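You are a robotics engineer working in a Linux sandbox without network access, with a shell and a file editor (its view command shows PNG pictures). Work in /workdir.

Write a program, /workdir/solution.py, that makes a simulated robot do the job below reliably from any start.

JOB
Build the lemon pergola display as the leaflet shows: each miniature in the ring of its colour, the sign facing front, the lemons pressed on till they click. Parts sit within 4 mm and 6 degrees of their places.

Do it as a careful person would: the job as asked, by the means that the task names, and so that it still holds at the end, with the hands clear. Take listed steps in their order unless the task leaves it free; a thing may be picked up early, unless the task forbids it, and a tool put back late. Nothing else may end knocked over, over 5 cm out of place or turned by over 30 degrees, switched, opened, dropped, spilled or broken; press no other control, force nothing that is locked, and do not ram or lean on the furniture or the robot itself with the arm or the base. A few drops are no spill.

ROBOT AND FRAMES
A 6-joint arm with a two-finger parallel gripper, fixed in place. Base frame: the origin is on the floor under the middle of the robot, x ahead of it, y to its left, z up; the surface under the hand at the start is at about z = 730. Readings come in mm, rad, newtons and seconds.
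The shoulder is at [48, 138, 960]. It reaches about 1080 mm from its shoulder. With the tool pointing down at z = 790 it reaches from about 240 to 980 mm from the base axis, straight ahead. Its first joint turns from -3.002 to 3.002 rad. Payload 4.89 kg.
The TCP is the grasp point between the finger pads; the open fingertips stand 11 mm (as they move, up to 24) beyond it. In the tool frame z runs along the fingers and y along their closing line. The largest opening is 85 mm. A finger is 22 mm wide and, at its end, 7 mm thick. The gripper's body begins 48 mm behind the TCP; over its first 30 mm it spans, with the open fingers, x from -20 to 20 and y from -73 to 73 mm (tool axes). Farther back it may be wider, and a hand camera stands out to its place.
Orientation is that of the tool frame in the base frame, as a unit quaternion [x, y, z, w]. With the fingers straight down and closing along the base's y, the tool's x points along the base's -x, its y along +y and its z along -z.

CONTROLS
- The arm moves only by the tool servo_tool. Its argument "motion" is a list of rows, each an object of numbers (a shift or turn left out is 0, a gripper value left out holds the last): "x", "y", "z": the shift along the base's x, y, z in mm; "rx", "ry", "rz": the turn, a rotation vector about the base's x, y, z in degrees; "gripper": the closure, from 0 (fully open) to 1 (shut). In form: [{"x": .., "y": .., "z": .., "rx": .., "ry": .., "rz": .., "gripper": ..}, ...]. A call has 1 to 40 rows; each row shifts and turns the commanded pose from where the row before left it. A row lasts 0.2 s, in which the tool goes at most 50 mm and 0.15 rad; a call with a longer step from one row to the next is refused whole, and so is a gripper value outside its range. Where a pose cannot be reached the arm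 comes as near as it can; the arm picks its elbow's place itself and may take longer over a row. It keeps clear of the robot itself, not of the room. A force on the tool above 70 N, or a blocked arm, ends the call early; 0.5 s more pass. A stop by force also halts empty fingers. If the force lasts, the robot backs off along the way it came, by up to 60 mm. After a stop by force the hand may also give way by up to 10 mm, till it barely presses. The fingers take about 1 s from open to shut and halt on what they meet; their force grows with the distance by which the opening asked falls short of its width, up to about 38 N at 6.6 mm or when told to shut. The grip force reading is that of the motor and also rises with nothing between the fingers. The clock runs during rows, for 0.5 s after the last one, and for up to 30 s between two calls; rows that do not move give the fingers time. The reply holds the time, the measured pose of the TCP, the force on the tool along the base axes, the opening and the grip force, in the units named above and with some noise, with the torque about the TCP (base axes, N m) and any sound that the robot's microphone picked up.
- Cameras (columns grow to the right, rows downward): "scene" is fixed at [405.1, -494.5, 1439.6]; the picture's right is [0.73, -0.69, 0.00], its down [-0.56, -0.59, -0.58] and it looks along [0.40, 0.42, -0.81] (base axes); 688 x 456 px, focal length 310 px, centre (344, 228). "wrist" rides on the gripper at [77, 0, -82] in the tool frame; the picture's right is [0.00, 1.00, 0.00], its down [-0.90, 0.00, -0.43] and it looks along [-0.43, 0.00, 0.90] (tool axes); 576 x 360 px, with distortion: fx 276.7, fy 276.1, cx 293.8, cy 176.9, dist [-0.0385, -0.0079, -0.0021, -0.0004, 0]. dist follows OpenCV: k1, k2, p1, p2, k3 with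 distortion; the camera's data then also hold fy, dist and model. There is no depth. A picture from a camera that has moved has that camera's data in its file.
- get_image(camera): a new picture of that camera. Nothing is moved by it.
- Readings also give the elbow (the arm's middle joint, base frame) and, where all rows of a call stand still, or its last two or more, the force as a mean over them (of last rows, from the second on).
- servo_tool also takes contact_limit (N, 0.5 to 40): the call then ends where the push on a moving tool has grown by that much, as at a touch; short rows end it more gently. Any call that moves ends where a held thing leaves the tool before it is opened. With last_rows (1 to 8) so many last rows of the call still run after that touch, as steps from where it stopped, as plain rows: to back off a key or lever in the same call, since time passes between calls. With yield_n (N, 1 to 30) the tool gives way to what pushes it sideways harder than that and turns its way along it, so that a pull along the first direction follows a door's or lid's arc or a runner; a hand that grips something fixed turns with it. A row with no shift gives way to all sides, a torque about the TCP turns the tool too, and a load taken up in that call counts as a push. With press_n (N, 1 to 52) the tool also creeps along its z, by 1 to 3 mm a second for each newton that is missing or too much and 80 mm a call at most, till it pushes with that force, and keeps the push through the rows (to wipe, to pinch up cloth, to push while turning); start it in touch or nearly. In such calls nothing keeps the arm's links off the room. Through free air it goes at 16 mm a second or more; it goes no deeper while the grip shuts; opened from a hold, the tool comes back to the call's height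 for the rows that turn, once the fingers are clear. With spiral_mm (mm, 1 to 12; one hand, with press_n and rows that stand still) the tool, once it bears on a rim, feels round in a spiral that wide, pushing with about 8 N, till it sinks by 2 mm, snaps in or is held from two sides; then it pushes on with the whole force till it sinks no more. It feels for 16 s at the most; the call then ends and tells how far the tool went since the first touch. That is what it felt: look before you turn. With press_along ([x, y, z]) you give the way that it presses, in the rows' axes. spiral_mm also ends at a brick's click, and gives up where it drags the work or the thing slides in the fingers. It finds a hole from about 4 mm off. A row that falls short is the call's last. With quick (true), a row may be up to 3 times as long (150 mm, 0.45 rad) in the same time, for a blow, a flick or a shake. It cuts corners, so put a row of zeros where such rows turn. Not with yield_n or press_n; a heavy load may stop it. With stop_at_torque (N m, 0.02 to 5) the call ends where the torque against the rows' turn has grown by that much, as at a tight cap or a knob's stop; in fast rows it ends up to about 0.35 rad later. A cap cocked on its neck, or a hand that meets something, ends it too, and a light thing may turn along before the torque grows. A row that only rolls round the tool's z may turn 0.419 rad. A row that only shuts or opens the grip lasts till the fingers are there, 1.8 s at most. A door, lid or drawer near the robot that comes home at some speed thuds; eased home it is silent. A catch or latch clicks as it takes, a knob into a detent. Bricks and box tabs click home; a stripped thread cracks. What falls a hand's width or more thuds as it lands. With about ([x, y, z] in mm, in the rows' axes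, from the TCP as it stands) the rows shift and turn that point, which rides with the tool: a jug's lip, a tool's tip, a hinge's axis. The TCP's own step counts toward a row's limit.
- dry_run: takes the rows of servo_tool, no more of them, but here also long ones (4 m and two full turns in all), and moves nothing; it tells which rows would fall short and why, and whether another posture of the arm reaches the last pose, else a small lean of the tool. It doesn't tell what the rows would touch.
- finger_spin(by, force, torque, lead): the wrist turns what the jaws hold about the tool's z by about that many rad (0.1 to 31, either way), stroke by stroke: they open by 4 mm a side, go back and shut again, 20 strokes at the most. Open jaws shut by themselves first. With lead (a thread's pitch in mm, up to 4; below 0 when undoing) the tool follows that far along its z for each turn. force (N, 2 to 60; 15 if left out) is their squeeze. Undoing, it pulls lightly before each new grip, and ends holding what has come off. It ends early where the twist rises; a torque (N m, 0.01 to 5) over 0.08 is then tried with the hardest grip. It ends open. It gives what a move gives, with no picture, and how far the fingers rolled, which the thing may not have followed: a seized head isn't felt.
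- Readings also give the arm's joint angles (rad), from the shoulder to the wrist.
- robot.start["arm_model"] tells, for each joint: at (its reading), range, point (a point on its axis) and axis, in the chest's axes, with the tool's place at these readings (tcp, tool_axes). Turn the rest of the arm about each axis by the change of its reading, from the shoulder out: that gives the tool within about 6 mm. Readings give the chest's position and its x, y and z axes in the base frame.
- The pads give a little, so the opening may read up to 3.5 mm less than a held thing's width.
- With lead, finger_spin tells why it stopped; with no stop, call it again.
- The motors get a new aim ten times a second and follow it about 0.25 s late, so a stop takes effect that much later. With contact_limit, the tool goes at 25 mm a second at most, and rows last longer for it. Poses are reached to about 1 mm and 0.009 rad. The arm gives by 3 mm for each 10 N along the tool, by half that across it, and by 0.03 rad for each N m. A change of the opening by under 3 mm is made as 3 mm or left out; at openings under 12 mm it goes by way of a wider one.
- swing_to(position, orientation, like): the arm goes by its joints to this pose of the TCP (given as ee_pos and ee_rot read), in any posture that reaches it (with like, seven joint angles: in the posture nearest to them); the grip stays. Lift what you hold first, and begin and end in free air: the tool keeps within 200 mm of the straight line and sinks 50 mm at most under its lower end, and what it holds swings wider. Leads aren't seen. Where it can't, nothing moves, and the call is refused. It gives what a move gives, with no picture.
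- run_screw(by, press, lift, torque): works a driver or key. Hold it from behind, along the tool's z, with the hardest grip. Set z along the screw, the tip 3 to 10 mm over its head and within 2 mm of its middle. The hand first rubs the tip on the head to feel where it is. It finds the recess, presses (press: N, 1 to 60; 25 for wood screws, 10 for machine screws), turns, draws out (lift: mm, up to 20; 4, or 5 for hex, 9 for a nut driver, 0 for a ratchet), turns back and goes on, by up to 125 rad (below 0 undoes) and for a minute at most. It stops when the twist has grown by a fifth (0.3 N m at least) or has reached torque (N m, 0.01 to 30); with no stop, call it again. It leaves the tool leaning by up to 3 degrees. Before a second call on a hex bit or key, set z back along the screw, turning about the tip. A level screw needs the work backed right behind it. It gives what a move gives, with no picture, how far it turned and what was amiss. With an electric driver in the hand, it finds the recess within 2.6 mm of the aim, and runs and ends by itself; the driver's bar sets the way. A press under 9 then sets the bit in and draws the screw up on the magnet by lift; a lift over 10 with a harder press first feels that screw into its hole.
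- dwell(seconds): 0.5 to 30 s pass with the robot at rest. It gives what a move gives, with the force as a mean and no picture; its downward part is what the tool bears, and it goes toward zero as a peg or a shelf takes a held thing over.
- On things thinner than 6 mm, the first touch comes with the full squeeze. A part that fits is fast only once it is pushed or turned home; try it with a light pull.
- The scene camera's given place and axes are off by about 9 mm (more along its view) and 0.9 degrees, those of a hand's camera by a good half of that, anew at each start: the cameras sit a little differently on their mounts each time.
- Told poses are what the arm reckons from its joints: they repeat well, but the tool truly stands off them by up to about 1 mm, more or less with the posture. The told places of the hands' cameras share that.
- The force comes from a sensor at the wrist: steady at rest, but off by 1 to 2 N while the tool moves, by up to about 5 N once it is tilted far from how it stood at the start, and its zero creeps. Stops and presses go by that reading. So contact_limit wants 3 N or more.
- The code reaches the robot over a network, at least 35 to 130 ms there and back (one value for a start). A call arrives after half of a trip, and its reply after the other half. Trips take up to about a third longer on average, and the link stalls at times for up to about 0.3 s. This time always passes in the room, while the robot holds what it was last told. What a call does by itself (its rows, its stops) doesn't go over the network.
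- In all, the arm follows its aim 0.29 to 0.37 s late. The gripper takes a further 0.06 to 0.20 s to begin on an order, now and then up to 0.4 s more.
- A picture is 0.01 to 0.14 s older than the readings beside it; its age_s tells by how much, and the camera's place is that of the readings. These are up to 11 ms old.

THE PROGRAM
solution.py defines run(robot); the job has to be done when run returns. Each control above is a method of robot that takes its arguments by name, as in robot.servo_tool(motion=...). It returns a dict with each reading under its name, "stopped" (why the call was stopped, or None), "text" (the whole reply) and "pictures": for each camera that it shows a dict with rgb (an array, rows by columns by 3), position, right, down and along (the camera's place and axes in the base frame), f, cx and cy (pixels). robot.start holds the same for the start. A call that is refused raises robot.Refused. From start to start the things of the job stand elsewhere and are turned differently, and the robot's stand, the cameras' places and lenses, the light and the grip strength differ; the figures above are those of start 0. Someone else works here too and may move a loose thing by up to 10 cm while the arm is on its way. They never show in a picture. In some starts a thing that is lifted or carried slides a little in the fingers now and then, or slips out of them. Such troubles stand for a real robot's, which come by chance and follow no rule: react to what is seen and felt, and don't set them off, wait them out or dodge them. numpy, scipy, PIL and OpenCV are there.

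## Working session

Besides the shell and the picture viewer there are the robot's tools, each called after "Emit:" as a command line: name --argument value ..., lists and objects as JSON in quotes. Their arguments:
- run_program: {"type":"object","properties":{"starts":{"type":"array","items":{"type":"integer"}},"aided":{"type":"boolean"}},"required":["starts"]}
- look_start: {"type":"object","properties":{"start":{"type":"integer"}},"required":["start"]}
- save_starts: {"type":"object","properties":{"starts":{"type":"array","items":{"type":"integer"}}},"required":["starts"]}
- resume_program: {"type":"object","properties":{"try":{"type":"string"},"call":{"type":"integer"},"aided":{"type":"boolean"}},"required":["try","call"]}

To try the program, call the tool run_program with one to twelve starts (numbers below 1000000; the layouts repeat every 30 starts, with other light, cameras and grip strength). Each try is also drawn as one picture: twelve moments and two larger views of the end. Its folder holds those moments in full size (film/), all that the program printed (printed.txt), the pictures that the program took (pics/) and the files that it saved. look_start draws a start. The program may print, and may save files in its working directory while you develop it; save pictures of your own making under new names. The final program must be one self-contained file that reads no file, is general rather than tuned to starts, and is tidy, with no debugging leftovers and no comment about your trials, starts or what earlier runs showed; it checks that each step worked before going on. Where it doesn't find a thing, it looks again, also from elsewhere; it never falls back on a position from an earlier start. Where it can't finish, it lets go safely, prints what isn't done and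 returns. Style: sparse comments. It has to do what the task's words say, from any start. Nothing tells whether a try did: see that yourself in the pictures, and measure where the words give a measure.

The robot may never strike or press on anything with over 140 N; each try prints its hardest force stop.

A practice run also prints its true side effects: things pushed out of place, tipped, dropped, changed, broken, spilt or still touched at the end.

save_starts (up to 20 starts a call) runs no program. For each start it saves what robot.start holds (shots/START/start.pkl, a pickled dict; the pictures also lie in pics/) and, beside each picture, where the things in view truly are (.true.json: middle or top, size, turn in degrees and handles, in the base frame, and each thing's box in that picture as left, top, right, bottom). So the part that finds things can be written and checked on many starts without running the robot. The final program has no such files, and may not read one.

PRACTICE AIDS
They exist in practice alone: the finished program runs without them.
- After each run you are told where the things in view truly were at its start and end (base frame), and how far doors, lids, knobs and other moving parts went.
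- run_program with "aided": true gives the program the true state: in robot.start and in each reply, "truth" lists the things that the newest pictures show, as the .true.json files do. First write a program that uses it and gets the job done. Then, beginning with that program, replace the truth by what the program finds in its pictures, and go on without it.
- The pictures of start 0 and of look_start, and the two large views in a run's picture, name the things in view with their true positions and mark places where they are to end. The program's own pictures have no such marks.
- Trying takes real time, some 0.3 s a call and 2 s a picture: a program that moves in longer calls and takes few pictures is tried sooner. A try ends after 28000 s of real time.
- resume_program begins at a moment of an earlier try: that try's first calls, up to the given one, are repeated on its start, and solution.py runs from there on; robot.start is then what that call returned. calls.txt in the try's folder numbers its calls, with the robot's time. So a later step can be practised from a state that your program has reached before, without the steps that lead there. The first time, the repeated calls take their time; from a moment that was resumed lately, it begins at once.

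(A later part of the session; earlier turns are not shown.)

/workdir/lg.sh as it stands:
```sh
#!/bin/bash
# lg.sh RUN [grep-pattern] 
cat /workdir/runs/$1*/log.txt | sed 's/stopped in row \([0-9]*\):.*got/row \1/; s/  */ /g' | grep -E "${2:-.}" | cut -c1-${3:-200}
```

```bash
cd /workdir && cat src/h_build.py
```

```text
# ---------------------------------------------------------------- handling

BACK, LIFT = 65.0, 40.0
# Where to feel for a part's place, along the finger pads and across them.
JOGS = [(0, 0), (0, 0), (2.3, 0), (-2.3, 0), (0, 1.2), (0, -1.2), (4.6, 0), (-4.6, 0)]


def between_pads(shape, T):
    """A part's pose in the tool frame, once the closing pads have centred it and turned it flat against them."""
    if shape is LEMON:
        R = np.eye(4)
    elif isinstance(shape, Turned):
        R = swing(T[:3, 2], T[:3, 2] * [1, 0, 1])
    else:
        face = T[:3, 1 + np.abs(T[1, 1:3]).argmax()]
        R = swing(face, Y * np.sign(face[1]))
    T = shift(z=15) @ R @ shift(z=-15) @ T
    return shift(y=-apply(T, shape.middle)[1]) @ T


def starts_for(thing, askew):
    """The poses, with their costs, that a part may be taken for: closing fingers turn a bar that they meet askew."""
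    if isinstance(thing.shape, Turned):
        return [(0, T) for T in variants(thing.shape, thing.pose)]
    if thing.shape is SIGN and quarter_of(thing):
        return [(cost + abs(aside) + 2 * up, shift(z=up) @ T @ shift(z=aside))
                for cost, T in ((0, thing.pose), (2, settled(thing).pose)) for aside in (0, -2.5, 2.5) for up in (0, 1.5)]
    return [(abs(a) / 5, rolled(thing.shape, thing.pose, a)) for a in range(-askew, askew + 1, 7)]


class Handler(Bench):
    """Takes parts up and puts them down."""

    def inspect(self, thing):
        """Looks at a loose part from two sides and updates it and its neighbours; gives the views."""
        views = self.look_twice(thing)
        z, blockers = self.fixtures[0].pose[2, 3], self.standing(thing)
        place = shift(*thing.middle[:2], z) @ turn(Z, heading(thing.pose[:, 2 if thing.shape is LEMON else 0]))
        under = boxes_of([*self.fixtures[2:], self.plinth])
        rivals = [Thing(thing.shape, T) for T in ways_to_rest(thing.shape, place, under)]
        if thing.shape is SIGN:
            rivals += [refit(Thing(SIGN, self.fixtures[3].pose @ T), views, blockers, 3.0) for T in IN_HOLDER]
        seen, merit = identify([thing] + rivals, views, blockers, 7.0, True)
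        note('inspect', thing, seen.middle, seen.middle - thing.middle, 'tilt', angle(seen.pose[:3, 2], Z), 'merit', merit, things=[seen], views=views)  # DEV
        if merit < merit_needed(seen, self.fixtures):
            self.misses.append(copy.copy(thing))
            raise Trouble(f"the {thing} is not where it was")
        thing.pose = seen.pose
        for other in self.neighbours(thing, 50):
            blockers = self.standing(other)
            seen = refit(other, views, blockers, 3.0, 0.5)
            if merit_of(seen, views, blockers) > max(other.shape.likely, merit_of(other, views, blockers) + 0.05):
                other.pose = seen.pose
        return views

    def neighbours(self, thing, reach):
        gaps = [(gap(t.boxes, apply(thing.pose, thing.shape.skin), reach), t) for t in self.loose if t is not thing]
        return [t for room, t in sorted(gaps, key=lambda g: g[0]) if room < reach]

    def lying_on(self, thing):
        """The loose parts that a thing would take along when it is lifted."""
        above = np.vstack([apply(shift(z=z) @ thing.pose, thing.shape.skin) for z in (8, 16, 24)])
        return [t for t in self.neighbours(thing, 20) if gap(t.boxes, above) < -2 and t.middle[2] > thing.middle[2]]

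    def best_pose(self, choices, opening, boxes, rise, bound):
        """Of choices (cost, tool pose), the cheapest at which the hand can come, grip and leave."""
        options, now = [], self.arm.kin.solve(self.arm.aim)
        for cost, T in choices:
            cost += (angle(T[:3, 2], -Z) / 30) ** 2 + sum(max(0, 4 - norm(T[:3, 3] - p) / 15) for p in self.snags)
            q = self.arm.kin.solve(T) if cost < bound else None
            if q is not None:
                wrist = 0.1 * abs(q[5]) + (0 if now is None else 0.05 * abs(q[5] - now[5]))
                options.append((cost + wrist + 3 * (abs(q[5]) > 2.85 or q[4] < 0.4), T))
        best = (bound, None)
        for cost, T in sorted(options, key=lambda o: o[0]):
            if cost >= best[0]:
                break
            ways = (shift(z=rise) @ T, T @ shift(z=-BACK), shift(z=6) @ T, T @ shift(z=-25), shift(z=rise / 2) @ T)
            reached = all(self.arm.kin.solve(P) is not None for P in ways[:2])
            room = np.inf if reached and self.clearance(T, opening, boxes) > 0.7 else 0
            for P in ways:
                if room > 1:
                    room = min(room, self.clearance(P, opening, boxes))
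            if room > 1 and cost + max(0, 16 / room - 2) < best[0]:
                best = cost + max(0, 16 / room - 2), T
        return best

    def effort(self, thing, boxes, bound=30.0, holds=None, askew=35):
        """The cost of the easiest way to take a part from among the boxes."""
        starts = starts_for(thing, askew)
        for hold in holds_for(thing.shape, quarter_of(thing)) if holds is None else holds:
            if hold.cost < bound:
                tools = [(cost + hold.cost, T @ hold.tool) for cost, T in starts]
                bound = self.best_pose(tools, hold.opening, boxes, LIFT, bound)[0]
        return bound

    def plan(self, thing, goals, rise, askew=14, bound=30.0, later=()):
        """The best way to take a part to one of the goals: (cost, hold, pose to pick, pose to place), or None.

        The hand has to keep clear of the boxes in later, too, at the goal.
        """
        boxes, starts, best = self.obstacles(thing), starts_for(thing, askew), None
        for hold in holds_for(thing.shape, quarter_of(thing)):
            if hold.cost >= bound:
                break
            first, pick = self.best_pose([(cost + 1.5 * self.failed[hold], T @ hold.tool) for cost, T in starts],
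                                         hold.opening, boxes, LIFT, bound - hold.cost)
            if pick is not None:
                second, place = self.best_pose([(0, T @ hold.tool) for T in goals], hold.opening, boxes + list(later),
                                               rise, bound - hold.cost - first)
                if place is not None:
                    bound = hold.cost + first + second
                    best = bound, hold, pick, place
        return best

    def centred(self, thing, hold, T):
        """T, shifted along the closing line to where the fingers have most room between a part and what lies beside it."""
        def squeeze(P):
            pads = apply(shift(z=4) @ P, hand_skin(hold.opening)[0][0])
            room = np.minimum(distances(beside, pads), distances(thing.boxes, pads) + 1.5)
            return round(np.square(np.maximum(0, 4.5 - room)).sum())

        beside = boxes_near(self.standing(thing), T[:3, 3], 80)
        return min((T @ shift(y=y) for y in sorted(np.arange(-5, 5.1, 0.5), key=abs)), key=squeeze)

    def seize(self, thing, hold, T, views):
        """Grips a part with the tool at T."""
        arm, self.hold = self.arm, hold
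        arm.grip(hold.opening)
        self.travel(T @ shift(z=-BACK))
        arm.resync()
        view, blockers = self.look(), self.standing(thing)
        seen = refit(thing, views + [view], blockers, doubt=0.3)
        merit = merit_of(seen, [view], blockers)
        note('hover', seen.middle - thing.middle, 'merit', merit, things=[seen], views=[view])  # DEV
        if merit < 0.6 * thing.shape.likely and support(seen.shape, seen.pose, [view], blockers)[0] < 0.5:
            raise Trouble(f"the {thing} is not where it was")
        T, thing.pose = shift(*seen.middle - thing.middle) @ T, seen.pose
        if not np.allclose(T, self.centred(thing, hold, T)): note('centred', (inv(T) @ self.centred(thing, hold, T))[1, 3])  # DEV
        T = self.centred(thing, hold, T)
        near = T @ shift(z=8 - BACK)
        arm.send(arm.path(arm.aim, near, 8) + arm.path(near, T, 5), contact_limit=6)
        if apply(inv(T), arm.pose[:3, 3])[2] < -3.5:
            note('snag', apply(inv(T), arm.pose[:3, 3]), np.degrees(rotvec(inv(T) @ arm.pose)), arm.opening, T[:3, :3].T @ arm.reply["force"], 100 * T[:3, :3].T @ arm.reply["wrist_torque"], things=[thing], views=[self.look()])  # DEV
            self.snags.append(T[:3, 3])
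            arm.go(T @ shift(z=-BACK), 10)
            raise Trouble(f"the fingers met something on their way to the {thing}")
        arm.grip(0)
        note('shut', arm.opening, arm.reply["force"], (arm.pose - T)[:3, 3])  # DEV
        if not 0.6 * hold.width < arm.opening < hold.width + 7.5:
            arm.grip(max(hold.opening, arm.opening + 8))
            arm.go(T @ shift(z=-BACK), 10)
            raise Trouble(f"the fingers did not close on the {thing}")
        seat = between_pads(thing.shape, inv(arm.pose) @ thing.pose)
        self.held = Thing(thing.shape, nearest_variant(thing.shape, seat, inv(hold.tool)), thing.colour)

    def pick(self, thing, hold, T, views):
        """Grips a loose part with the tool at T and lifts it."""
        self.seize(thing, hold, T, views)
        self.loose.remove(thing)
        self.origin = self.in_hand().pose
        if not self.arm.go(shift(z=LIFT) @ self.arm.aim, 5, contact_limit=30):
            raise Trouble(f"the {thing} did not come away")

    def in_hand(self):
        """The held part, in the base frame."""
        return Thing(self.held.shape, self.arm.pose @ self.held.pose, self.held.colour)

    def holding(self):
        return self.held is not None and self.arm.opening > 0.55 * self.hold.width

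    def fit_in_hand(self, view, level, down, swivel, start=np.eye(4)):
        """The held part's pose in a view and its support, if it may have slid and swivelled between the pads."""
        part, pads = self.in_hand(), self.arm.pose @ shift(z=15)
        pads = placed(swing(pads[:3, 2], np.cross(pads[:3, 1], np.cross(pads[:3, 1], Z))) @ pads, pads[:3, 3])
        return fit(part.shape, part.pose @ start, [view], (level, 0.25, down, 0.004, swivel, 0.004), 10 * (down > 1),
                   self.standing(), pads)

    def sight(self, T):
        """Finds how the part sits in the fingers, from pictures at T and beside it; gives the support for that."""
        boxes, views = self.obstacles(), []
        asides = [shift(x, y, 8) @ T for x, y in product((-9, 9), repeat=2)]
        for pose in (max(asides, key=lambda P: self.clearance(P, self.arm.opening, boxes, self.load())), T):
            self.travel(pose)
            if not self.holding():
                raise Trouble(f"the {self.held} has slipped out")
            views.append(self.look())
        view = copy.copy(views[1])
        view.twin = views[0]
        # One picture tells little about depth, so it must speak clearly for a slide. Of a thin part it shows too little.
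        along = Z if isinstance(self.held.shape, Turned) else X
        fits, slides = [], [(0, 0, 0.15, 0.02, 0.001), (0.05, 0, 0.1, 3, 0.06), (0.17, 0, 3, 3, 0.06)]
        slides += [(0.3, slid, 3, 3, 0.06) for slid in (-45, -30, -15, 15, 30, 45) if self.held.shape is not LEMON]
        for doubt, slid, *slack in slides[:1] if self.hold.width < 6 else slides:
            T, merit = self.fit_in_hand(view, *slack, shift(*slid * along))
            fits.append((merit - doubt, merit, T))
            part, pads = self.in_hand(), self.arm.pose @ shift(z=15)  # DEV
            if doubt < 0.2 or merit - doubt >= max(f[0] for f in fits): note('in hand', doubt, (inv(pads) @ T @ inv(part.pose) @ pads)[:3, 3], np.degrees(rotvec(inv(pads) @ T @ inv(part.pose) @ pads)), 'merit', merit, things=[Thing(part.shape, T), part], views=views)  # DEV
        self.held.pose = inv(self.arm.pose) @ max(fits, key=lambda f: f[0])[2]
        return max(f[1] for f in fits)

    def release(self):
        """Opens the fingers and draws them back; gives the part as it was let go."""
        self.arm.ease()
        part = self.in_hand()
        self.arm.grip(max(self.hold.opening, self.arm.opening + 7))
        self.held = None
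        self.arm.go(self.arm.aim @ shift(z=-BACK), 10)
        return part

    def set_down(self, goal):
        """Puts the held part down at a pose, as a loose part."""
        self.sight(shift(z=LIFT) @ goal @ inv(self.held.pose))
        T = goal @ inv(self.held.pose)
        self.travel(shift(z=25) @ T)
        self.arm.creep(shift(z=25) @ T, self.held.pose[:3, 3])
        self.arm.push(4, 27.5)
        note('set down', self.arm.pose[2, 3] - T[2, 3])  # DEV
        feelers = np.vstack([self.load(), hand_skin(round(self.arm.opening))[0][0]])
        if apply(self.arm.pose, feelers)[:, 2].min() > apply(T, self.load())[:, 2].min() + 6:
            self.arm.go(shift(z=LIFT) @ T, 10)
            raise Trouble(f"the {self.held} met something on its way down")
        self.loose.append(settled(self.release()))

    def touch(self, thing, point):
        """Sets the shut fingers on a point of a part, from above; tells whether there was room for that."""
        tools = [(0, shift(*point) @ downward(yaw, pitch) @ shift(z=-fingertip(0)))
                 for yaw in range(0, 360, 15) for pitch in (0, 10)]
        T = self.best_pose(tools, 0, self.obstacles(thing), 20, 30)[1]
        if T is None:
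            return False
        self.travel(T @ shift(z=-BACK))
        self.arm.grip(0)
        self.arm.creep(shift(z=8) @ T, fingertip(0) * Z)
        self.arm.push(4, 30)
        return True

    def lift_off(self):
        self.arm.resync()
        self.arm.go(shift(z=BACK) @ self.arm.aim, 10)
        self.arm.resync()

    def slide(self, thing):
        """Slides a flat-faced part that the fingers can't get around to where they can."""
        def free(way):
            points = np.vstack([apply(shift(*t * way + 3 * Z) @ thing.pose, shape.skin) for t in (0.25, 0.5, 0.75, 1)])
            return gap(boxes, points) > 0 and (thing.middle + way)[0] > self.fixtures[0].pose[0, 3] + 45

        shape, boxes, best = thing.shape, self.obstacles(thing), (22, None)
        ways = [apply(turn(Z, heading(thing.pose[:, 0]) + a), d * X) for d in (25, 50) for a in range(0, 360, 45)]
        for way in filter(free, ways):
            cost = self.effort(Thing(shape, shift(*way) @ thing.pose), boxes, best[0])
            if cost < best[0] - 1:
                best = cost, way
        top = thing.middle + Z * (shape.size / 2 / np.maximum(np.abs(thing.pose[2, :3]), 0.01)).min()
        note('slide', thing, *best)  # DEV
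        if best[1] is None or not self.touch(thing, top):
            raise Trouble(f"the {thing} can't be taken")
        self.arm.go(shift(*best[1]) @ self.arm.aim, 4, press_n=5, press_along=[0, 0, -1])
        note('slid', self.arm.reply["force"], apply(self.arm.pose, fingertip(0) * Z) - top)  # DEV
        self.lift_off()
        thing.pose = shift(*best[1]) @ thing.pose

    def free_places(self, thing, R):
        """Poses with the turn R, at any heading, on bare stretches of the table and the trays; handiest first."""
        shape, places = thing.shape, []
< truncated lines 267-417 >
..., 35, 50) if part.shape is LEMON else (20, 35):
            arm.send([arm.aim] * 6, press_n=force, press_along=[0, 0, -1])
            high = apply(arm.pose, fingertip(0) * Z)[2] - seated
            note('press', force, 'high', high, arm.reply["force"], arm.clicks - clicks)  # DEV
            if arm.clicks > clicks or (part.shape is not LEMON and high < 1):
                break
        self.lift_off()
        site.clicked = part.shape is LEMON and arm.clicks > clicks

    def bears(self, site):
        return any(site in other.on for other in self.sites if other.part)

    def judge(self, site, views, slack):
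        """What the views tell of a placed part: it is "good", "high", "astray" or "gone"; None where they are unclear."""
        def credit(thing):
            """A clear outline counts even where a sheen hides the colour."""
            return max(merit_of(thing, views, blockers), support(shape, thing.pose, views, blockers)[0] - 0.25)

        part, shape = site.part, site.shape
        nominal, blockers = self.plinth.pose @ site.plan, self.standing(part)
        guesses = [(0, part.pose), (0.03, site.pose(self.plinth.pose))]
        if not self.bears(site):
            guesses.append((0.06, shift(z=site.sink / 2) @ guesses[1][1]))
        if shape in (POST, BEAM):
            foot = placed(nominal, apply(self.plinth.pose, (*site.plan[:2, 3], -POST_SINK)))
            guesses += [(0.05, foot @ turn(X, lean) @ inv(foot) @ nominal) for lean in (-2.2, 2.2)]
            guesses += [(0.05, nominal @ shift(x)) for x in (-5, 5)]
        fits = [(doubt, refit(Thing(shape, T, part.colour), views, blockers, 3.0)) for doubt, T in guesses]
        seen = max(fits, key=lambda f: credit(f[1]) - f[0])[1]
        merit = credit(seen)
        T = nearest_variant(shape, seen.pose, nominal)
        off = seen.middle - apply(nominal, shape.middle)
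        askew = np.degrees(norm(rotvec(T @ inv(nearest_variant(shape, nominal, T)))))
        note('measure', part, inv(self.plinth.pose)[:3, :3] @ off, askew, 'merit', merit, things=[seen], views=views)  # DEV
        if merit < shape.likely:
            shown = np.mean([view.sees(apply(part.pose, shape.core), blockers) for view in views])
            return "gone" if merit < 0.2 and shown > 0.4 else None
        part.pose = T
        cocked = shape is RAFTER and off[2] + 55 * abs(T[2, 0]) > slack + 1.3
        in_line = norm(off[:2]) < (5 if site.on else 3) and askew < 4.8 and not cocked
        if site.clicked or (in_line and abs(off[2]) < slack):
            return "good"
        return "high" if shape is LEMON or (in_line and askew < 3 and off[2] > 0 and shape is not RAFTER) else "astray"

    def confirm(self, site, slack=2.0):
        """Checks that the part sits in its place, and presses it home where it stands high."""
        views, verdict = [self.look()], None
        for presses in range(3):
            views.append(self.look_at(site.part, views))
            self.track(views[-2:])
            verdict = self.judge(site, views[-2:], slack if presses == 0 else 3.2)
            if site.shape is LEMON and not site.clicked and verdict != "gone":
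                verdict = "high"
            if verdict == "high" and presses < 2:
                self.press_home(site)
                views = [self.look()]
            elif verdict:
                break
        site.doubtful = verdict != "good"
        if verdict and site.doubtful and not self.bears(site) and (site.shape is not LEMON or verdict == "gone"):
            self.loose.append(site.part)
            site.part, site.clicked = None, False
        if verdict == "gone":
            raise Trouble(f"the {site} has fallen")

    def review(self):
        """Looks at the whole display from three sides, and near by at each part that does not seem right."""
        views = []
        for _ in range(3):
            views.append(self.look_at(Thing(DISPLAY, self.plinth.pose), views, 270))
        self.track(views)
        for site in self.sites:
            if site.doubtful or (not self.bears(site) and self.judge(site, views, 3.2) not in ("good", None)):
                self.confirm(site, 3.2)
            elif site.shape is BEAM:
                self.judge(site, views, 3.2)
        for site in self.sites:
            if site.shape is LEMON and site.leaning(self.plinth.pose):
                self.true_up(site)

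    def direct(self, thing, site):
        """The plan that takes a part straight to its place, or None."""
        if thing.kind == site.kind and not quarter_of(thing) and not self.lying_on(thing):
            return self.plan(thing, variants(site.shape, site.pose(self.plinth.pose)), site.sink + 15, bound=16)
        return None

    def choose(self, site):
        """The loose part to take next: one that lies in the site's way, or else the handiest one for it."""
        def cost(thing):
            return -1 if on_end(thing) else (self.direct(thing, site) or [99])[0]

        room = np.vstack([apply(shift(z=z) @ site.pose(self.plinth.pose), site.shape.skin) for z in (0, 15, 30)])
        things = ([t for t in self.loose if gap(t.boxes, room) < 1]
                  or [t for t in self.loose if t.kind == site.kind])
        if not things:
            raise Trouble(f"no {Thing(site.shape, None, site.colour)} is to be seen")
        return min(things, key=cost)

    def stopovers(self, thing, site):
        """Sets of poses in which to leave a part, first those from which it can go straight to the site."""
        shape, quarter = thing.shape, quarter_of(thing)
        turns = [turn(Y, tilt) for tilt in {BOTTLE: (0, 90), LEMON: (0, 103), POST: (90,)}.get(shape, ())]
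        turns = turns or [turn(X, 90 * quarter)]
        if shape is SIGN and quarter:
            # Should it turn out to stand on its head, it is laid down again, to be taken at its other end.
            turns = [turn(X, 90), turn(X, -90)]
            if abs(thing.pose[2, 2]) < 0.1:
                yield self.brink_places(thing)
        elif thing.kind == site.kind:
            boxes, goals = self.obstacles(thing), variants(shape, site.pose(self.plinth.pose))
            holds = [hold for hold in holds_for(shape) if self.best_pose(
                [(hold.cost, T @ hold.tool) for T in goals], hold.opening, boxes, site.sink + 15, 8)[0] < 8]
            # A bar that lies on the wrong face is stood on its end, where it can be taken from another side.
            for R in [turn(Y, 90)] if quarter else turns:
                handy = (T for T in self.free_places(thing, R)[:360]
                         if all(self.effort(Thing(shape, shift(x) @ T), boxes, 9, holds, 0) < 9 for x in (20, 0)))
                yield chain.from_iterable(variants(shape, T) for T in handy) if quarter else handy
        for R in turns:
            yield self.free_places(thing, R)

    def to_come(self, thing):
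        """The boxes of the parts that are yet to be placed, up to the last one of a thing's kind."""
        last = max(k for k, site in enumerate(self.sites) if site.shape is thing.shape)
        return boxes_of(Thing(site.shape, self.plinth.pose @ site.plan) for site in self.sites[:last + 1] if not site.part)

    def staging(self, thing, site):
        """The plan that takes a part to a stopover, or None."""
        if self.effort(thing, self.obstacles(thing)) >= 30:
            return None
        plans = []
        for goals in self.stopovers(thing, site):
            plans += filter(None, [self.plan(thing, list(islice(goals, 96)), LIFT, 35, later=self.to_come(thing))])
            if plans and (plans[-1][0] < 16 or thing.shape is not LEMON):
                break
        return min(plans, key=lambda plan: plan[0], default=None)

    def precarious(self):
        """The lemons on the brink of a tray, from where a jolt could send them off the table; the worst first."""
        def brink(thing):
            inside = [tray.shape.boxes[0][1] - np.abs(apply(inv(tray.pose), thing.middle)) for tray in self.fixtures[2:]]
            return abs(max(room[:2].min() for room in inside) - 2)

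        front = self.fixtures[0].pose[0, 3] + 200
        return sorted((t for t in self.loose if t.shape is LEMON and prone(t) and brink(t) < 10 and t.middle[0] < front),
                      key=brink)

    def urgent(self, site):
        """A loose part to move first: it may roll away, or would be hard to take once more of the display stands."""
        for thing in [] if site.shape is LEMON else self.precarious():
            if self.staging(thing, site):
                return thing
        boxes = self.obstacles(*self.loose)
        for thing in self.loose:
            later = self.effort(thing, boxes + self.to_come(thing))
            if later > 15 or (later > 8 and self.effort(thing, boxes) < later - 5):
                note('hemmed in', thing, thing.middle, later)  # DEV
                if not self.lying_on(thing) and self.staging(thing, site):
                    return thing
        return None

    def rearrange(self, thing, site, views):
        """Moves a part that can't go straight to its place, or else one that is in its way."""
        crowded = self.effort(thing, self.obstacles(*self.loose)) < 30
        for other in self.lying_on(thing) or [thing] + self.neighbours(thing, 40 if crowded else 8)[:3]:
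            if other is not thing or self.view is not views[-1]:
                views = self.inspect(other)
            plan = self.staging(other, site)
            if plan:
                _, hold, pick, place = plan
                note('stage', other, plan[0], 'tilts', angle(pick[:3, 2], -Z), angle(place[:3, 2], -Z), 'open', hold.opening, hold.tool[:3, 3], 'to', place[:3, 3])  # DEV
                self.pick(other, hold, pick, views)
                return self.set_down(place @ inv(hold.tool))
        if isinstance(thing.shape, Turned) or np.ptp(apply(thing.pose, thing.shape.skin)[:, 2]) > 40:
            raise Trouble(f"the {thing} can't be taken")
        return self.slide(thing)

    def gauge(self, site):
        """Measures anew what a site rests on, since that has some play; gives the views of each part."""
        seen, views = {}, None
        for below in site.on:
            if below.shape is POST or not views:
                views = self.look_twice(below.part if below.shape is POST else Thing(site.shape, site.pose(self.plinth.pose)))
                self.track(views)
            seen[below] = views
            if self.judge(below, views, 3.2) in ("gone", "high"):
                self.confirm(below, 3.2)
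            if not below.part:
                raise Trouble(f"the {below} has come loose")
        return seen

    def true_up(self, site):
        """Measures the posts or beams under a site, and draws one that leans back into line."""
        for turns_left in (2, 1, 0):
            views = self.gauge(site)
            below = site.leaning(self.plinth.pose)
            note('gauge', (inv(self.plinth.pose)[:2, :3] @ np.subtract(*site.bearings(self.plinth.pose)).T).T.ravel(), 'STRAIGHTEN' if below else '')  # DEV
            plan = below and turns_left and self.plan(below.part, variants(below.shape, below.part.pose), 10, 0, 12)
            if not plan:
                return
            self.seize(below.part, plan[1], plan[2], views[below])
            goal = nearest_variant(below.shape, self.plinth.pose @ below.plan, self.in_hand().pose) @ inv(self.held.pose)
            goal[2, 3] = self.arm.pose[2, 3]
            self.arm.go(goal, 1.5, contact_limit=8)
            self.arm.creep(goal, 15 * Z)
            note('straightened', self.arm.reply['stopped'], self.arm.reply['force'])  # DEV
            below.part = self.release()

    def advance(self, site):
        """Fills a site, or prepares for that."""
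        thing = self.urgent(site)
        if thing:
            return self.rearrange(thing, site, self.inspect(thing))
        if site.on:
            self.true_up(site)
        thing = self.choose(site)
        views = self.inspect(thing)
        plan = self.direct(thing, site)
        if plan is None:
            return self.rearrange(thing, site, views)
        _, hold, pick, place = plan
        note('plan', plan[0], 'tilts', angle(pick[:3, 2], -Z), angle(place[:3, 2], -Z), 'open', hold.opening, hold.tool[:3, 3])  # DEV
        self.pick(thing, hold, pick, views)
        clicks = self.arm.clicks
        self.put(site, place)
        site.part, site.clicked = self.release(), site.shape is LEMON and self.arm.clicks > clicks
        self.confirm(site)

    def let_go(self):
        """Puts a part that is still in the fingers back where it came from, or else on a bare spot."""
        if self.holding():
            level = placed(settled(Thing(self.held.shape, self.origin)).pose, 0)
            for goal in [self.origin] + self.free_places(self.in_hand(), level)[:12]:
                with suppress(Trouble):
                    return self.set_down(goal)
            if self.holding():
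                self.arm.push(4, 400)
                self.loose.append(self.release())
        self.held = None

    def build(self):
        """Works until all sites are filled and looked over, or one step has failed too often."""
        tries, lost = Counter(), False
        while True:
            site = next((site for site in self.sites if not site.part), None)
            tries[site] += 1
            if tries[site] > (12 if site else 3):
                return
            try:
                if lost:
                    self.let_go()
                    self.survey()
                    lost = False
                checkpoint(self)  # DEV
                self.hold = None
                if site:
                    self.advance(site)
                else:
                    self.review()
                    if not self.wanted():
                        return
            except Trouble as trouble:
                note('TROUBLE', trouble); self.troubles += 1  # DEV
                if self.troubles > MAX_TROUBLES: return  # DEV
                self.trouble, lost = trouble, True
                self.failed[self.hold] += 1

    def stand_back(self):
        with suppress(Trouble):
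            self.let_go()
            self.travel(placed(downward(), apply(self.fixtures[0].pose, (20, 60, 330))), 85)


def run(robot):
    builder = Builder(robot)
    builder.troubles = 0  # DEV
    try:
        builder.settle_in()
    except Trouble as trouble:
        print(f"Nothing is built: {trouble}.")
        return
    builder.build()
    builder.stand_back()
    for site in builder.sites:
        if site.part and site.doubtful:
            print(f"Not sure: the {site} may not sit right.")
    missing = Counter(str(Thing(shape, None, colour)) for shape, colour in builder.wanted())
    if missing:
        print(f"Not placed: {', '.join(f'{count} x {name}' for name, count in missing.items())}; {builder.trouble}.")
    else:
        print("All parts are placed.")


MAX_TROUBLES = 7  # DEV
```

```bash
cd /workdir && sed -n 262,420p src/h_build.py
```

```text
        thing.pose = shift(*best[1]) @ thing.pose

    def free_places(self, thing, R):
        """Poses with the turn R, at any heading, on bare stretches of the table and the trays; handiest first."""
        shape, places = thing.shape, []
        points = apply(R, skin([(np.eye(4), shape.size / 2)], 20))
        topples = isinstance(shape, Turned) or on_end(Thing(shape, R))
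        for ground in (self.fixtures[0], *self.fixtures[2:]):
            B, half = ground.boxes[0]
            others = [b for b in self.obstacles(thing) if b[0][2, 3] + b[1][2] > B[2, 3] + half[2] + 2]
            far = [min(half[0], 380 - half[0]), half[1]]
            edge = max(45, 0.6 * np.ptp(points[:, 2])) if topples and ground.shape is TABLE else 12
            for x, y, yaw in product(*[np.arange(-h, f, 35) for h, f in zip(half, far)], range(0, 180, 30)):
                T = shift(x, y, half[2] - points[:, 2].min()) @ turn(Z, yaw)
                flat = apply(T, points)[:, :2]
                reach = norm((B @ T)[:2, 3] - self.arm.kin.base[:2])
                if 420 < reach < 880 and (flat > edge - half[:2]).all() and (flat < np.subtract(far, edge)).all():
                    room = gap(others, apply(B @ T, points), 60)
                    if room > 12 and norm((B @ T)[:2, 3] - thing.middle[:2]) > 40:
                        apart = min(norm((B @ T - self.plinth.pose)[:2, 3]), 350)
                        inland = min((B @ T - self.fixtures[0].pose)[0, 3], 160) if topples else 0
                        places.append((abs(reach - 640) / 10 - room - apart / 5 - inland / 4, B @ T))
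        return [T @ turn(Z, yaw) @ R @ shift(*-shape.middle)
                for _, T in sorted(places, key=lambda p: p[0]) for yaw in (0, 180)]

    def brink_places(self, sign):
        """Poses upright across the table's front edge, where a level hand can hold the sign's end by its edges."""
        poses = [self.fixtures[0].pose @ shift(y=y) @ turn(Z, yaw) @ shift(x=28) @ turn(Z, side)
                 for y, yaw, side in product(range(-350, 401, 50), (0, -20, 20), (0, 180))]
        return [T for T in poses if gap(self.standing(sign), apply(T, SIGN.skin)) > 8]


# ---------------------------------------------------------------- building

class Builder(Handler):
    """Puts the parts in their places, in the order of the leaflet."""

    trouble = "a part would not stay in its place"

    def track(self, views):
        """Follows the plinth, and the parts on it, in views that show it."""
        blockers = self.standing(self.plinth) + (self.in_hand().boxes if self.held else [])
        T, merit = fit(PLINTH, self.plinth.pose, views, (3, 3, 1, 0, 0, 0.02), 5, blockers)
        count = support(PLINTH, T, views, blockers)[1]
        note('  track', (T - self.plinth.pose)[:3, 3], heading(T[:, 0]) - heading(self.plinth.pose[:, 0]), (merit, count), things=[Thing(PLINTH, T)], views=views)  # DEV
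        if count > 60:
            if merit < 0.45:
                raise Trouble("the plinth is not where it was")
            self.shift_display(T)

    def target(self, site):
        """The tool pose that puts the held part in its place."""
        goal = nearest_variant(site.shape, site.pose(self.plinth.pose), self.in_hand().pose)
        return goal @ inv(self.held.pose)

    def level_sign(self, T):
        """Rests the sign on the plinth in front of its slot, which turns it straight in the fingers again."""
        arm, foot = self.arm, self.held.pose[:3, 3]
        T = shift(*-9 * self.plinth.pose[:3, 1] + SIGN_SINK * Z) @ T
        arm.go(shift(z=16) @ T, 6)
        arm.push(12, 24)
        high = (apply(arm.pose, foot) - apply(T, foot))[2]
        note('levelled', high)  # DEV
        self.held.pose = inv(arm.pose) @ shift(z=-high) @ arm.pose @ self.held.pose
        arm.go(shift(z=22) @ arm.aim, 6)

    def lead_in(self, T):
        """Wiggles one corner of the sign into the slot and up to its end, so that the other corner clears the rim."""
        def tool(end, tilt, outward, aside, high):
            move = shift(end * (65 + outward), aside, high) @ turn(Y, end * tilt) @ shift(-65 * end)
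            return T @ self.held.pose @ move @ inv(self.held.pose)

        arm, boxes, near = self.arm, self.obstacles(), np.copysign(1, self.hold.tool[0, 3])
        end = max((near, -near), key=lambda end: min(2, self.clearance(tool(end, 7, 0, 0, 5), arm.opening, boxes)))
        stops = [(7, -4, 0, 13), (7, -4, 0, 10), (7, -4, 1.1, 9), (7, -4, -1.1, 7.5), (7, -4, 1.1, 6), (7, -4, 0, 4.5),
                 (7, 1.4, 0, 4.5), (3.5, 1.7, 0, 4.5), (0, 1.7, 0, 5), (0, 0.5, 0, 3)]
        poses = [tool(end, *stop) for a, b in zip(stops, stops[1:]) for stop in np.linspace(a, b, 4)]
        arm.go(shift(z=4) @ poses[0], 6)
        arm.creep(poses[0], apply(self.held.pose, (65 * end, 0, 0)))
        arm.send([arm.aim @ inv(poses[0]) @ pose for pose in poses], contact_limit=12)
        note('led in', end, arm.reply['stopped'], arm.reply['force'], arm.reply['wrist_torque'])  # DEV

    def thread(self):
        """Lowers a beam just over the tips of its pins; tells whether it took both, as else it swivels in the fingers."""
        def seat(view):
            return inv(view.tool) @ self.fit_in_hand(view, 0.1, 3, 0.06)[0]

        before = seat(self.look())
        free = self.arm.push(5, 8)
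        swivel = np.degrees(rotvec(seat(self.look()) @ inv(before))[1])
        note('threaded', free, swivel, self.arm.reply["force"], 10 * np.array(self.arm.reply["wrist_torque"]))  # DEV
        return free and abs(swivel) < 1.1

    def insert(self, site, attempt):
        """Lets the held part down into its place; tells whether it went in. Later attempts feel about for it."""
        arm, shape = self.arm, site.shape
        self.travel(shift(z=site.sink + 12) @ self.target(site))
        self.track([self.look()])
        if shape is SIGN and attempt:
            self.level_sign(self.target(site))
        T, foot, clicks = self.target(site), self.held.pose[:3, 3].copy(), arm.clicks
        along = unit(np.cross(T[:3, 1], Z))
        T = shift(*JOGS[attempt] @ np.array([along, np.cross(Z, along)])) @ T
        if shape is SIGN:
            self.lead_in(T)
        else:
            arm.creep(shift(z=site.sink + 3) @ T, foot)
        if shape is BEAM and not self.thread():
            return False

        def high():
            return (apply(arm.pose, foot) - apply(T, foot))[2]

        def entered():
            return high() < (12 if shape is BEAM else site.sink - 2)

        def seated():
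            return arm.clicks > clicks if shape is LEMON else high() < (0.8 if isinstance(shape, Turned) else 3.2)

        arm.push(5, high() + 8)
        note('lowered', 'high', high(), (apply(arm.pose, foot) - apply(T, foot))[:2], arm.reply["force"], arm.reply["wrist_torque"])  # DEV
        if not seated() and shape is not RAFTER and (entered() or shape in (BOTTLE, POST)):
            arm.push(11, high() + 10)
            note('pushed', 'high', high(), (apply(arm.pose, foot) - apply(T, foot))[:2], arm.reply["force"], arm.reply["wrist_torque"])  # DEV
        if not seated() and entered() and (isinstance(shape, Turned) or (attempt >= 2 and shape is not RAFTER)):
            arm.push(26 if shape in (BOTTLE, POST) else 18, high() + 15)
            note('pushed hard', 'high', high(), (apply(arm.pose, foot) - apply(T, foot))[:2], arm.reply["force"], arm.reply["wrist_torque"])  # DEV
        if shape is LEMON and not seated() and high() < 6:
            # It may be let go for a harder press only if it really is on the pin.
            part = refit(self.in_hand(), [self.look()], self.standing(), 6.0, 0.5)
            return norm(part.pose[:3, 3] - apply(T, foot) - 2 * Z) < 4.5
        return seated() if shape is LEMON else -5 < high() < (5 if shape is BOTTLE else 3.2)

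    def put(self, site, place):
        """Carries the held part over its place and works it in."""
        top = max(apply(t.pose, t.shape.skin)[:, 2].max() for t in self.built())
        for attempt in range(len(JOGS)):
            above = self.raised(place, place[2, 3] + top + 20 - apply(place, self.load())[:, 2].min())
            if self.sight(above) < 0.48 and site.shape is BEAM:
                raise Trouble("the beam has slid in the fingers")
            self.track([self.view])
            if self.insert(site, attempt):
                return
            self.arm.go(shift(z=site.sink + 14) @ self.arm.aim, 4)
            place = self.target(site)
        raise Trouble(f"the {self.held} does not go in")

    def press_home(self, site):
        """Presses on top of a part with the shut fingers, a lemon until it clicks."""
        arm, part = self.arm, site.part
        tall = part.shape.skin[:, 2].max()
        if not self.touch(part, apply(part.pose, (0, 0, tall))):
            return
        seated, clicks = apply(site.pose(self.plinth.pose), (0, 0, tall))[2], arm.clicks
        note('touch', apply(arm.pose, fingertip(0) * Z)[2] - seated, arm.reply["force"])  # DEV
        for force in (20, 35, 50) if part.shape is LEMON else (20, 35):
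            arm.send([arm.aim] * 6, press_n=force, press_along=[0, 0, -1])
            high = apply(arm.pose, fingertip(0) * Z)[2] - seated
            note('press', force, 'high', high, arm.reply["force"], arm.clicks - clicks)  # DEV
```

```bash
cd /workdir && cat src/f_plan.py
```

```text
# ---------------------------------------------------------------- holds and places

class Hold:
    """A way to hold a part: the fingertips reach depth past the point, the pads are width apart."""

    def __init__(self, cost, point, R, depth, width, spare):
        self.cost, self.width, self.opening = cost, width, round(width + spare)
        self.tool = placed(R, np.add(point, (depth - fingertip(width)) * R[:3, 2]))


@lru_cache(maxsize=None)
def holds_for(shape, quarter=0):
    """The holds for a part, best first; a bar may lie some quarter turns from upright."""
    if shape is SIGN and quarter == 2:
        return sorted(holds_for(SIGN, 1) + holds_for(SIGN, 3), key=lambda hold: hold.cost)
    holds = []
    for (spare, extra), pitch in product(((14, 0), (7, 3)), range(-135, 136, 15)):
        cost, R, slant = extra + abs(pitch) / 15, downward(0, pitch), np.radians(abs(pitch))
        if shape is BOTTLE:
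            if abs(pitch) <= 60:
                holds.append(Hold(cost, (0, 0, 95), R, 14 - abs(pitch) / 8, 17.7, spare))
            if abs(pitch) >= 30:
                holds.append(Hold(cost - 0.5, (0, 0, 48), R, 7, 30, spare))
        elif shape is POST:
            if abs(pitch) <= 60:
                holds.append(Hold(cost, (0, 0, 138), R, 17, 13.5, spare))
            if abs(pitch) >= 30:
                holds.append(Hold(cost, (0, 0, 100), R, (4.8 - 11 * abs(np.cos(slant))) / np.sin(slant), 13.5, spare))
        elif shape is LEMON:
            holds.append(Hold(extra + abs(pitch) / 60 + 0.7 * (pitch < 0), (0, 0, 20), R, 7, 29.8, spare))
        elif abs(pitch) <= 45:
            lying = shift(*shape.middle) @ turn(X, -90 * quarter)
            width, height = shape.size[1:][::(-1) ** quarter]
            ends = [x for x in (52, -52, 70, -70, 110, -110) if abs(x) < shape.size[0] / 2 - 12]
            for x, side, shallow in product([0, 12, -12, 25, -25, 45, -45] + ends, (0, 180), (0, 3.5, 6)):
                low = max(min(2.2, height - 5) - height / 2, height / 2 - 13.4) + shallow
                point = (x * np.cos(np.radians(side)), 0, low + 11 * np.sin(slant))
                best = -12 if shape is RAFTER else 0
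                if low < height / 2 - 3:
                    holds.append(Hold(cost + abs(x - best) / 20 + shallow / 2, apply(lying, point),
                                      lying @ turn(Z, side) @ R, 0, width, spare))
    if shape is LEMON:
        # Skewed holds serve only to fetch a lemon out of a corner.
        for skew, pitch in product(range(0, 360, 15), range(-30, 31, 15)):
            R = downward(0, 90) @ turn(Z, skew) @ turn(Y, pitch)
            cost = 16 + abs(pitch) / 15 + 2 * abs(np.sin(np.radians(2 * skew)))
            holds.append(Hold(cost, shape.middle, R, 4.5, np.ptp(shape.skin @ R[:3, 1]), 9))
    holds = [hold for hold in holds if gap(shape.boxes, apply(hold.tool, hand_skin(85)[2][0])) > 5]
    return sorted(holds, key=lambda hold: hold.cost)


def on_end(thing):
    return isinstance(thing.shape, Block) and abs(thing.pose[2, 0]) > 0.9


def quarter_of(thing):
    """How many quarter turns about its length a flat-faced part lies from upright."""
    if isinstance(thing.shape, Turned) or on_end(thing):
        return 0
    return round(heading(thing.pose[2, 2:0:-1]) / 90) % 4


def rolled(shape, T, degrees):
    return T @ shift(*shape.middle) @ turn(X, degrees) @ shift(*-shape.middle)


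def settled(thing):
    """The thing once it has tipped onto its nearest face."""
    shape, T = thing.shape, thing.pose
    if isinstance(shape, Block) and not on_end(thing):
        flat = rolled(shape, T, 90 * quarter_of(thing) - heading(T[2, 2:0:-1]))
        T = shift(z=apply(T, shape.skin)[:, 2].min() - apply(flat, shape.skin)[:, 2].min()) @ flat
    return Thing(shape, T, thing.colour)


def variants(shape, T):
    """The poses in which a part looks the same as at T."""
    if isinstance(shape, Turned):
        level = heading(T[2, :2]) if abs(T[2, 2]) < 0.9 else 0
        return [T @ turn(Z, level + a) for a in range(0, 360, 15)]
    return [T] if shape is SIGN else [T, T @ turn(Z, 180)]


def nearest_variant(shape, T, like):
    if isinstance(shape, Turned):
        return placed(swing(like[:3, 2], T[:3, 2]) @ like, T[:3, 3])
    return min(variants(shape, T), key=lambda V: norm(rotvec(V @ inv(like))))


class Site:
    """A place in the display: its part, its pose on the plinth, how far the part sinks in, and what it rests on."""

    def __init__(self, shape, x, y, z, sink, colour=None, on=(), yaw=0):
        self.shape, self.colour, self.sink, self.on = shape, colour, sink, on
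        self.kind, self.plan, self.part = (shape, colour), shift(x, y, z) @ turn(Z, yaw), None
        self.clicked = self.doubtful = False

    def bearings(self, plinth):
        """The points on which the part rests: where they are, and where they should be."""
        pairs = []
        for site in self.on:
            nominal, actual, point = plinth @ site.plan, site.part.pose, (0, 0, 180)
            if site.shape is BEAM:
                actual, point = nearest_variant(BEAM, actual, nominal), (self.plan[0, 3], 0, 0)
            pairs.append((apply(actual, point), apply(nominal, point)))
        return np.swapaxes(pairs, 0, 1)

    def pose(self, plinth):
        """Where the part belongs, given how the parts under it really stand."""
        T = plinth @ self.plan
        if not self.on:
            return T
        points = self.bearings(plinth)[0]
        R = turn(Z, heading(points[1] - points[0])) if len(points) == 2 else T
        return placed(R, np.r_[points.mean(0)[:2], T[2, 3]])

    def leaning(self, plinth):
        """The site under this one whose part stands too far out of line, or None."""
        actual, nominal = self.bearings(plinth)[..., :2]
        leans, spread = norm(actual - nominal, axis=1), norm(actual[-1] - actual[0]) - norm(nominal[-1] - nominal[0])
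        play = 2.2 if self.shape is BEAM else 1.3
        return self.on[leans.argmax()] if abs(spread) > play or leans.max() > play + 1.3 else None

    def __str__(self):
        x, y = self.plan[:2, 3]
        return f"{Thing(self.shape, self.plan, self.colour)} at ({x:.0f}, {y:.0f}) on the plinth"


POST_SINK, SIGN_SINK, LEMON_SINK = 22.0, 10.0, 12.7


def sites_in_order(colours):
    """The places of all parts, in the order of the leaflet."""
    shoulder = 157.2 - POST_SINK
    bottles = [Site(BOTTLE, x, y, -8, 8, colour) for (x, y), colour in zip(RINGS, colours)]
    posts = [Site(POST, x, y, -POST_SINK, POST_SINK) for x, y in HOLES]
    beams = [Site(BEAM, 0, HOLES[k][1], shoulder + 7.8, 30, on=posts[k:k + 2]) for k in (0, 2)]
    rafters = [Site(RAFTER, x, 0, shoulder + 11.9, 12, on=beams, yaw=90) for x in NOTCHES]
    lemons = [Site(LEMON, x, y, 186 - POST_SINK - LEMON_SINK, LEMON_SINK, on=[beams[y > 0]]) for x, y in HOLES]
    return bottles + [Site(SIGN, 0, SLOT_Y, -SIGN_SINK, SIGN_SINK)] + posts + beams + rafters + lemons
```

```bash
cd /workdir && ./lg.sh 061_start24 . 150 | grep -v "creep\|in hand 0\|track\|hover\|checkp" | tail -42
```

```text
 238 455.6 shut 42.00 [0.0 -1.2 0.1] [0.0 0.4 1.3]
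 250 481.7 set down 0.21
 256 496.5 inspect sign [523.7 -2.3 750.4] [-1.3 0.0 -0.7] tilt 178.97 merit 0.96
 256 496.5 stage sign 12.15 tilts 88.98 0.00 open 56 [-52.0 20.2 21.0] to [650.4 238.2 760.2]
 261 516.3 shut 42.00 [-2.4 -2.1 4.7] [0.1 0.3 0.3]
 272 537.2 set down 1.16
 278 546.9 inspect sign [702.0 234.0 739.3] [0.5 -0.4 -2.0] tilt 89.80 merit 0.72
 278 546.9 stage sign 0.07 tilts 0.20 0.00 open 56 [-0.0 20.2 21.0] to [603.0 377.4 752.5]
 283 563.8 shut 42.00 [-0.3 -1.2 0.2] [0.7 -0.0 0.8]
 291 578.1 set down -1.21
 297 588.1 inspect sign [603.0 378.0 731.8] [-0.1 0.2 0.7] tilt 90.26 merit 0.79
 297 588.1 stage sign 0.15 tilts 0.37 0.00 open 56 [-0.0 20.2 21.0] to [702.3 234.0 760.2]
 302 603.1 shut 42.00 [1.1 -0.1 1.7] [0.2 0.1 1.1]
 309 615.2 set down -0.01
 315 626.7 inspect sign [702.5 233.7 739.7] [0.3 -0.2 -0.2] tilt 89.85 merit 0.70
 315 626.7 stage sign 0.15 tilts 0.20 0.00 open 56 [-0.0 20.2 21.0] to [603.0 377.4 752.5]
 320 644.1 shut 42.00 [-0.1 -0.4 -0.2] [0.2 -0.1 0.5]
 327 657.2 set down -0.52
 333 666.7 inspect sign [602.3 377.2 731.4] [-0.2 -0.5 -0.4] tilt 90.11 merit 0.80
 333 666.7 stage sign 0.21 tilts 0.25 0.00 open 56 [-0.0 20.2 21.0] to [702.3 234.0 760.2]
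 338 681.6 shut 42.00 [-0.2 -0.1 0.0] [0.0 -0.3 0.5]
 347 695.7 set down -0.09
 353 707.2 inspect sign [702.8 234.0 739.4] [0.3 -0.2 -0.4] tilt 89.89 merit 0.72
 353 707.2 stage sign 0.15 tilts 0.18 0.00 open 56 [-0.0 20.2 21.0] to [603.0 377.4 752.5]
 358 725.6 shut 42.00 [-0.1 -0.6 -0.1] [0.8 0.6 0.6]
 369 742.8 set down -1.31
 375 752.3 inspect sign [603.1 378.0 731.4] [-0.8 -0.3 0.4] tilt 90.21 merit 0.79
 375 752.3 stage sign 0.25 tilts 0.35 0.00 open 56 [-0.0 20.2 21.0] to [702.3 234.0 760.2]
 380 767.9 shut 42.00 [-0.4 -0.5 -0.1] [0.4 0.2 0.8]
 391 784.2 set down -0.07
 397 795.5 inspect sign [702.3 233.9 739.7] [0.0 -0.4 -0.2] tilt 89.85 merit 0.72
 397 795.5 stage sign 0.14 tilts 0.29 0.00 open 56 [-0.0 20.2 21.0] to [603.0 377.4 752.5]
 402 813.3 shut 42.00 [-0.2 -1.2 0.1] [0.9 0.6 0.5]
 413 830.5 set down -1.16
 419 840.1 inspect sign [603.3 377.5 731.7] [-0.2 -0.0 0.5] tilt 90.25 merit 0.79
 419 840.1 stage sign 0.18 tilts 0.42 0.00 open 56 [-0.0 20.2 21.0] to [702.3 234.0 760.2]
 424 855.9 shut 42.00 [-0.2 -1.1 -0.2] [0.2 0.6 1.0]
 435 872.3 set down -0.92
 441 883.6 inspect sign [701.8 233.4 739.5] [-0.1 0.1 0.5] tilt 89.89 merit 0.73
 441 883.6 stage sign 0.15 tilts 0.25 0.00 open 56 [-0.0 20.2 21.0] to [603.0 377.4 752.5]
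 446 902.0 shut 42.00 [0.2 -1.2 0.0] [1.1 -0.1 0.6]
 457 919.4 set down -1.47
```

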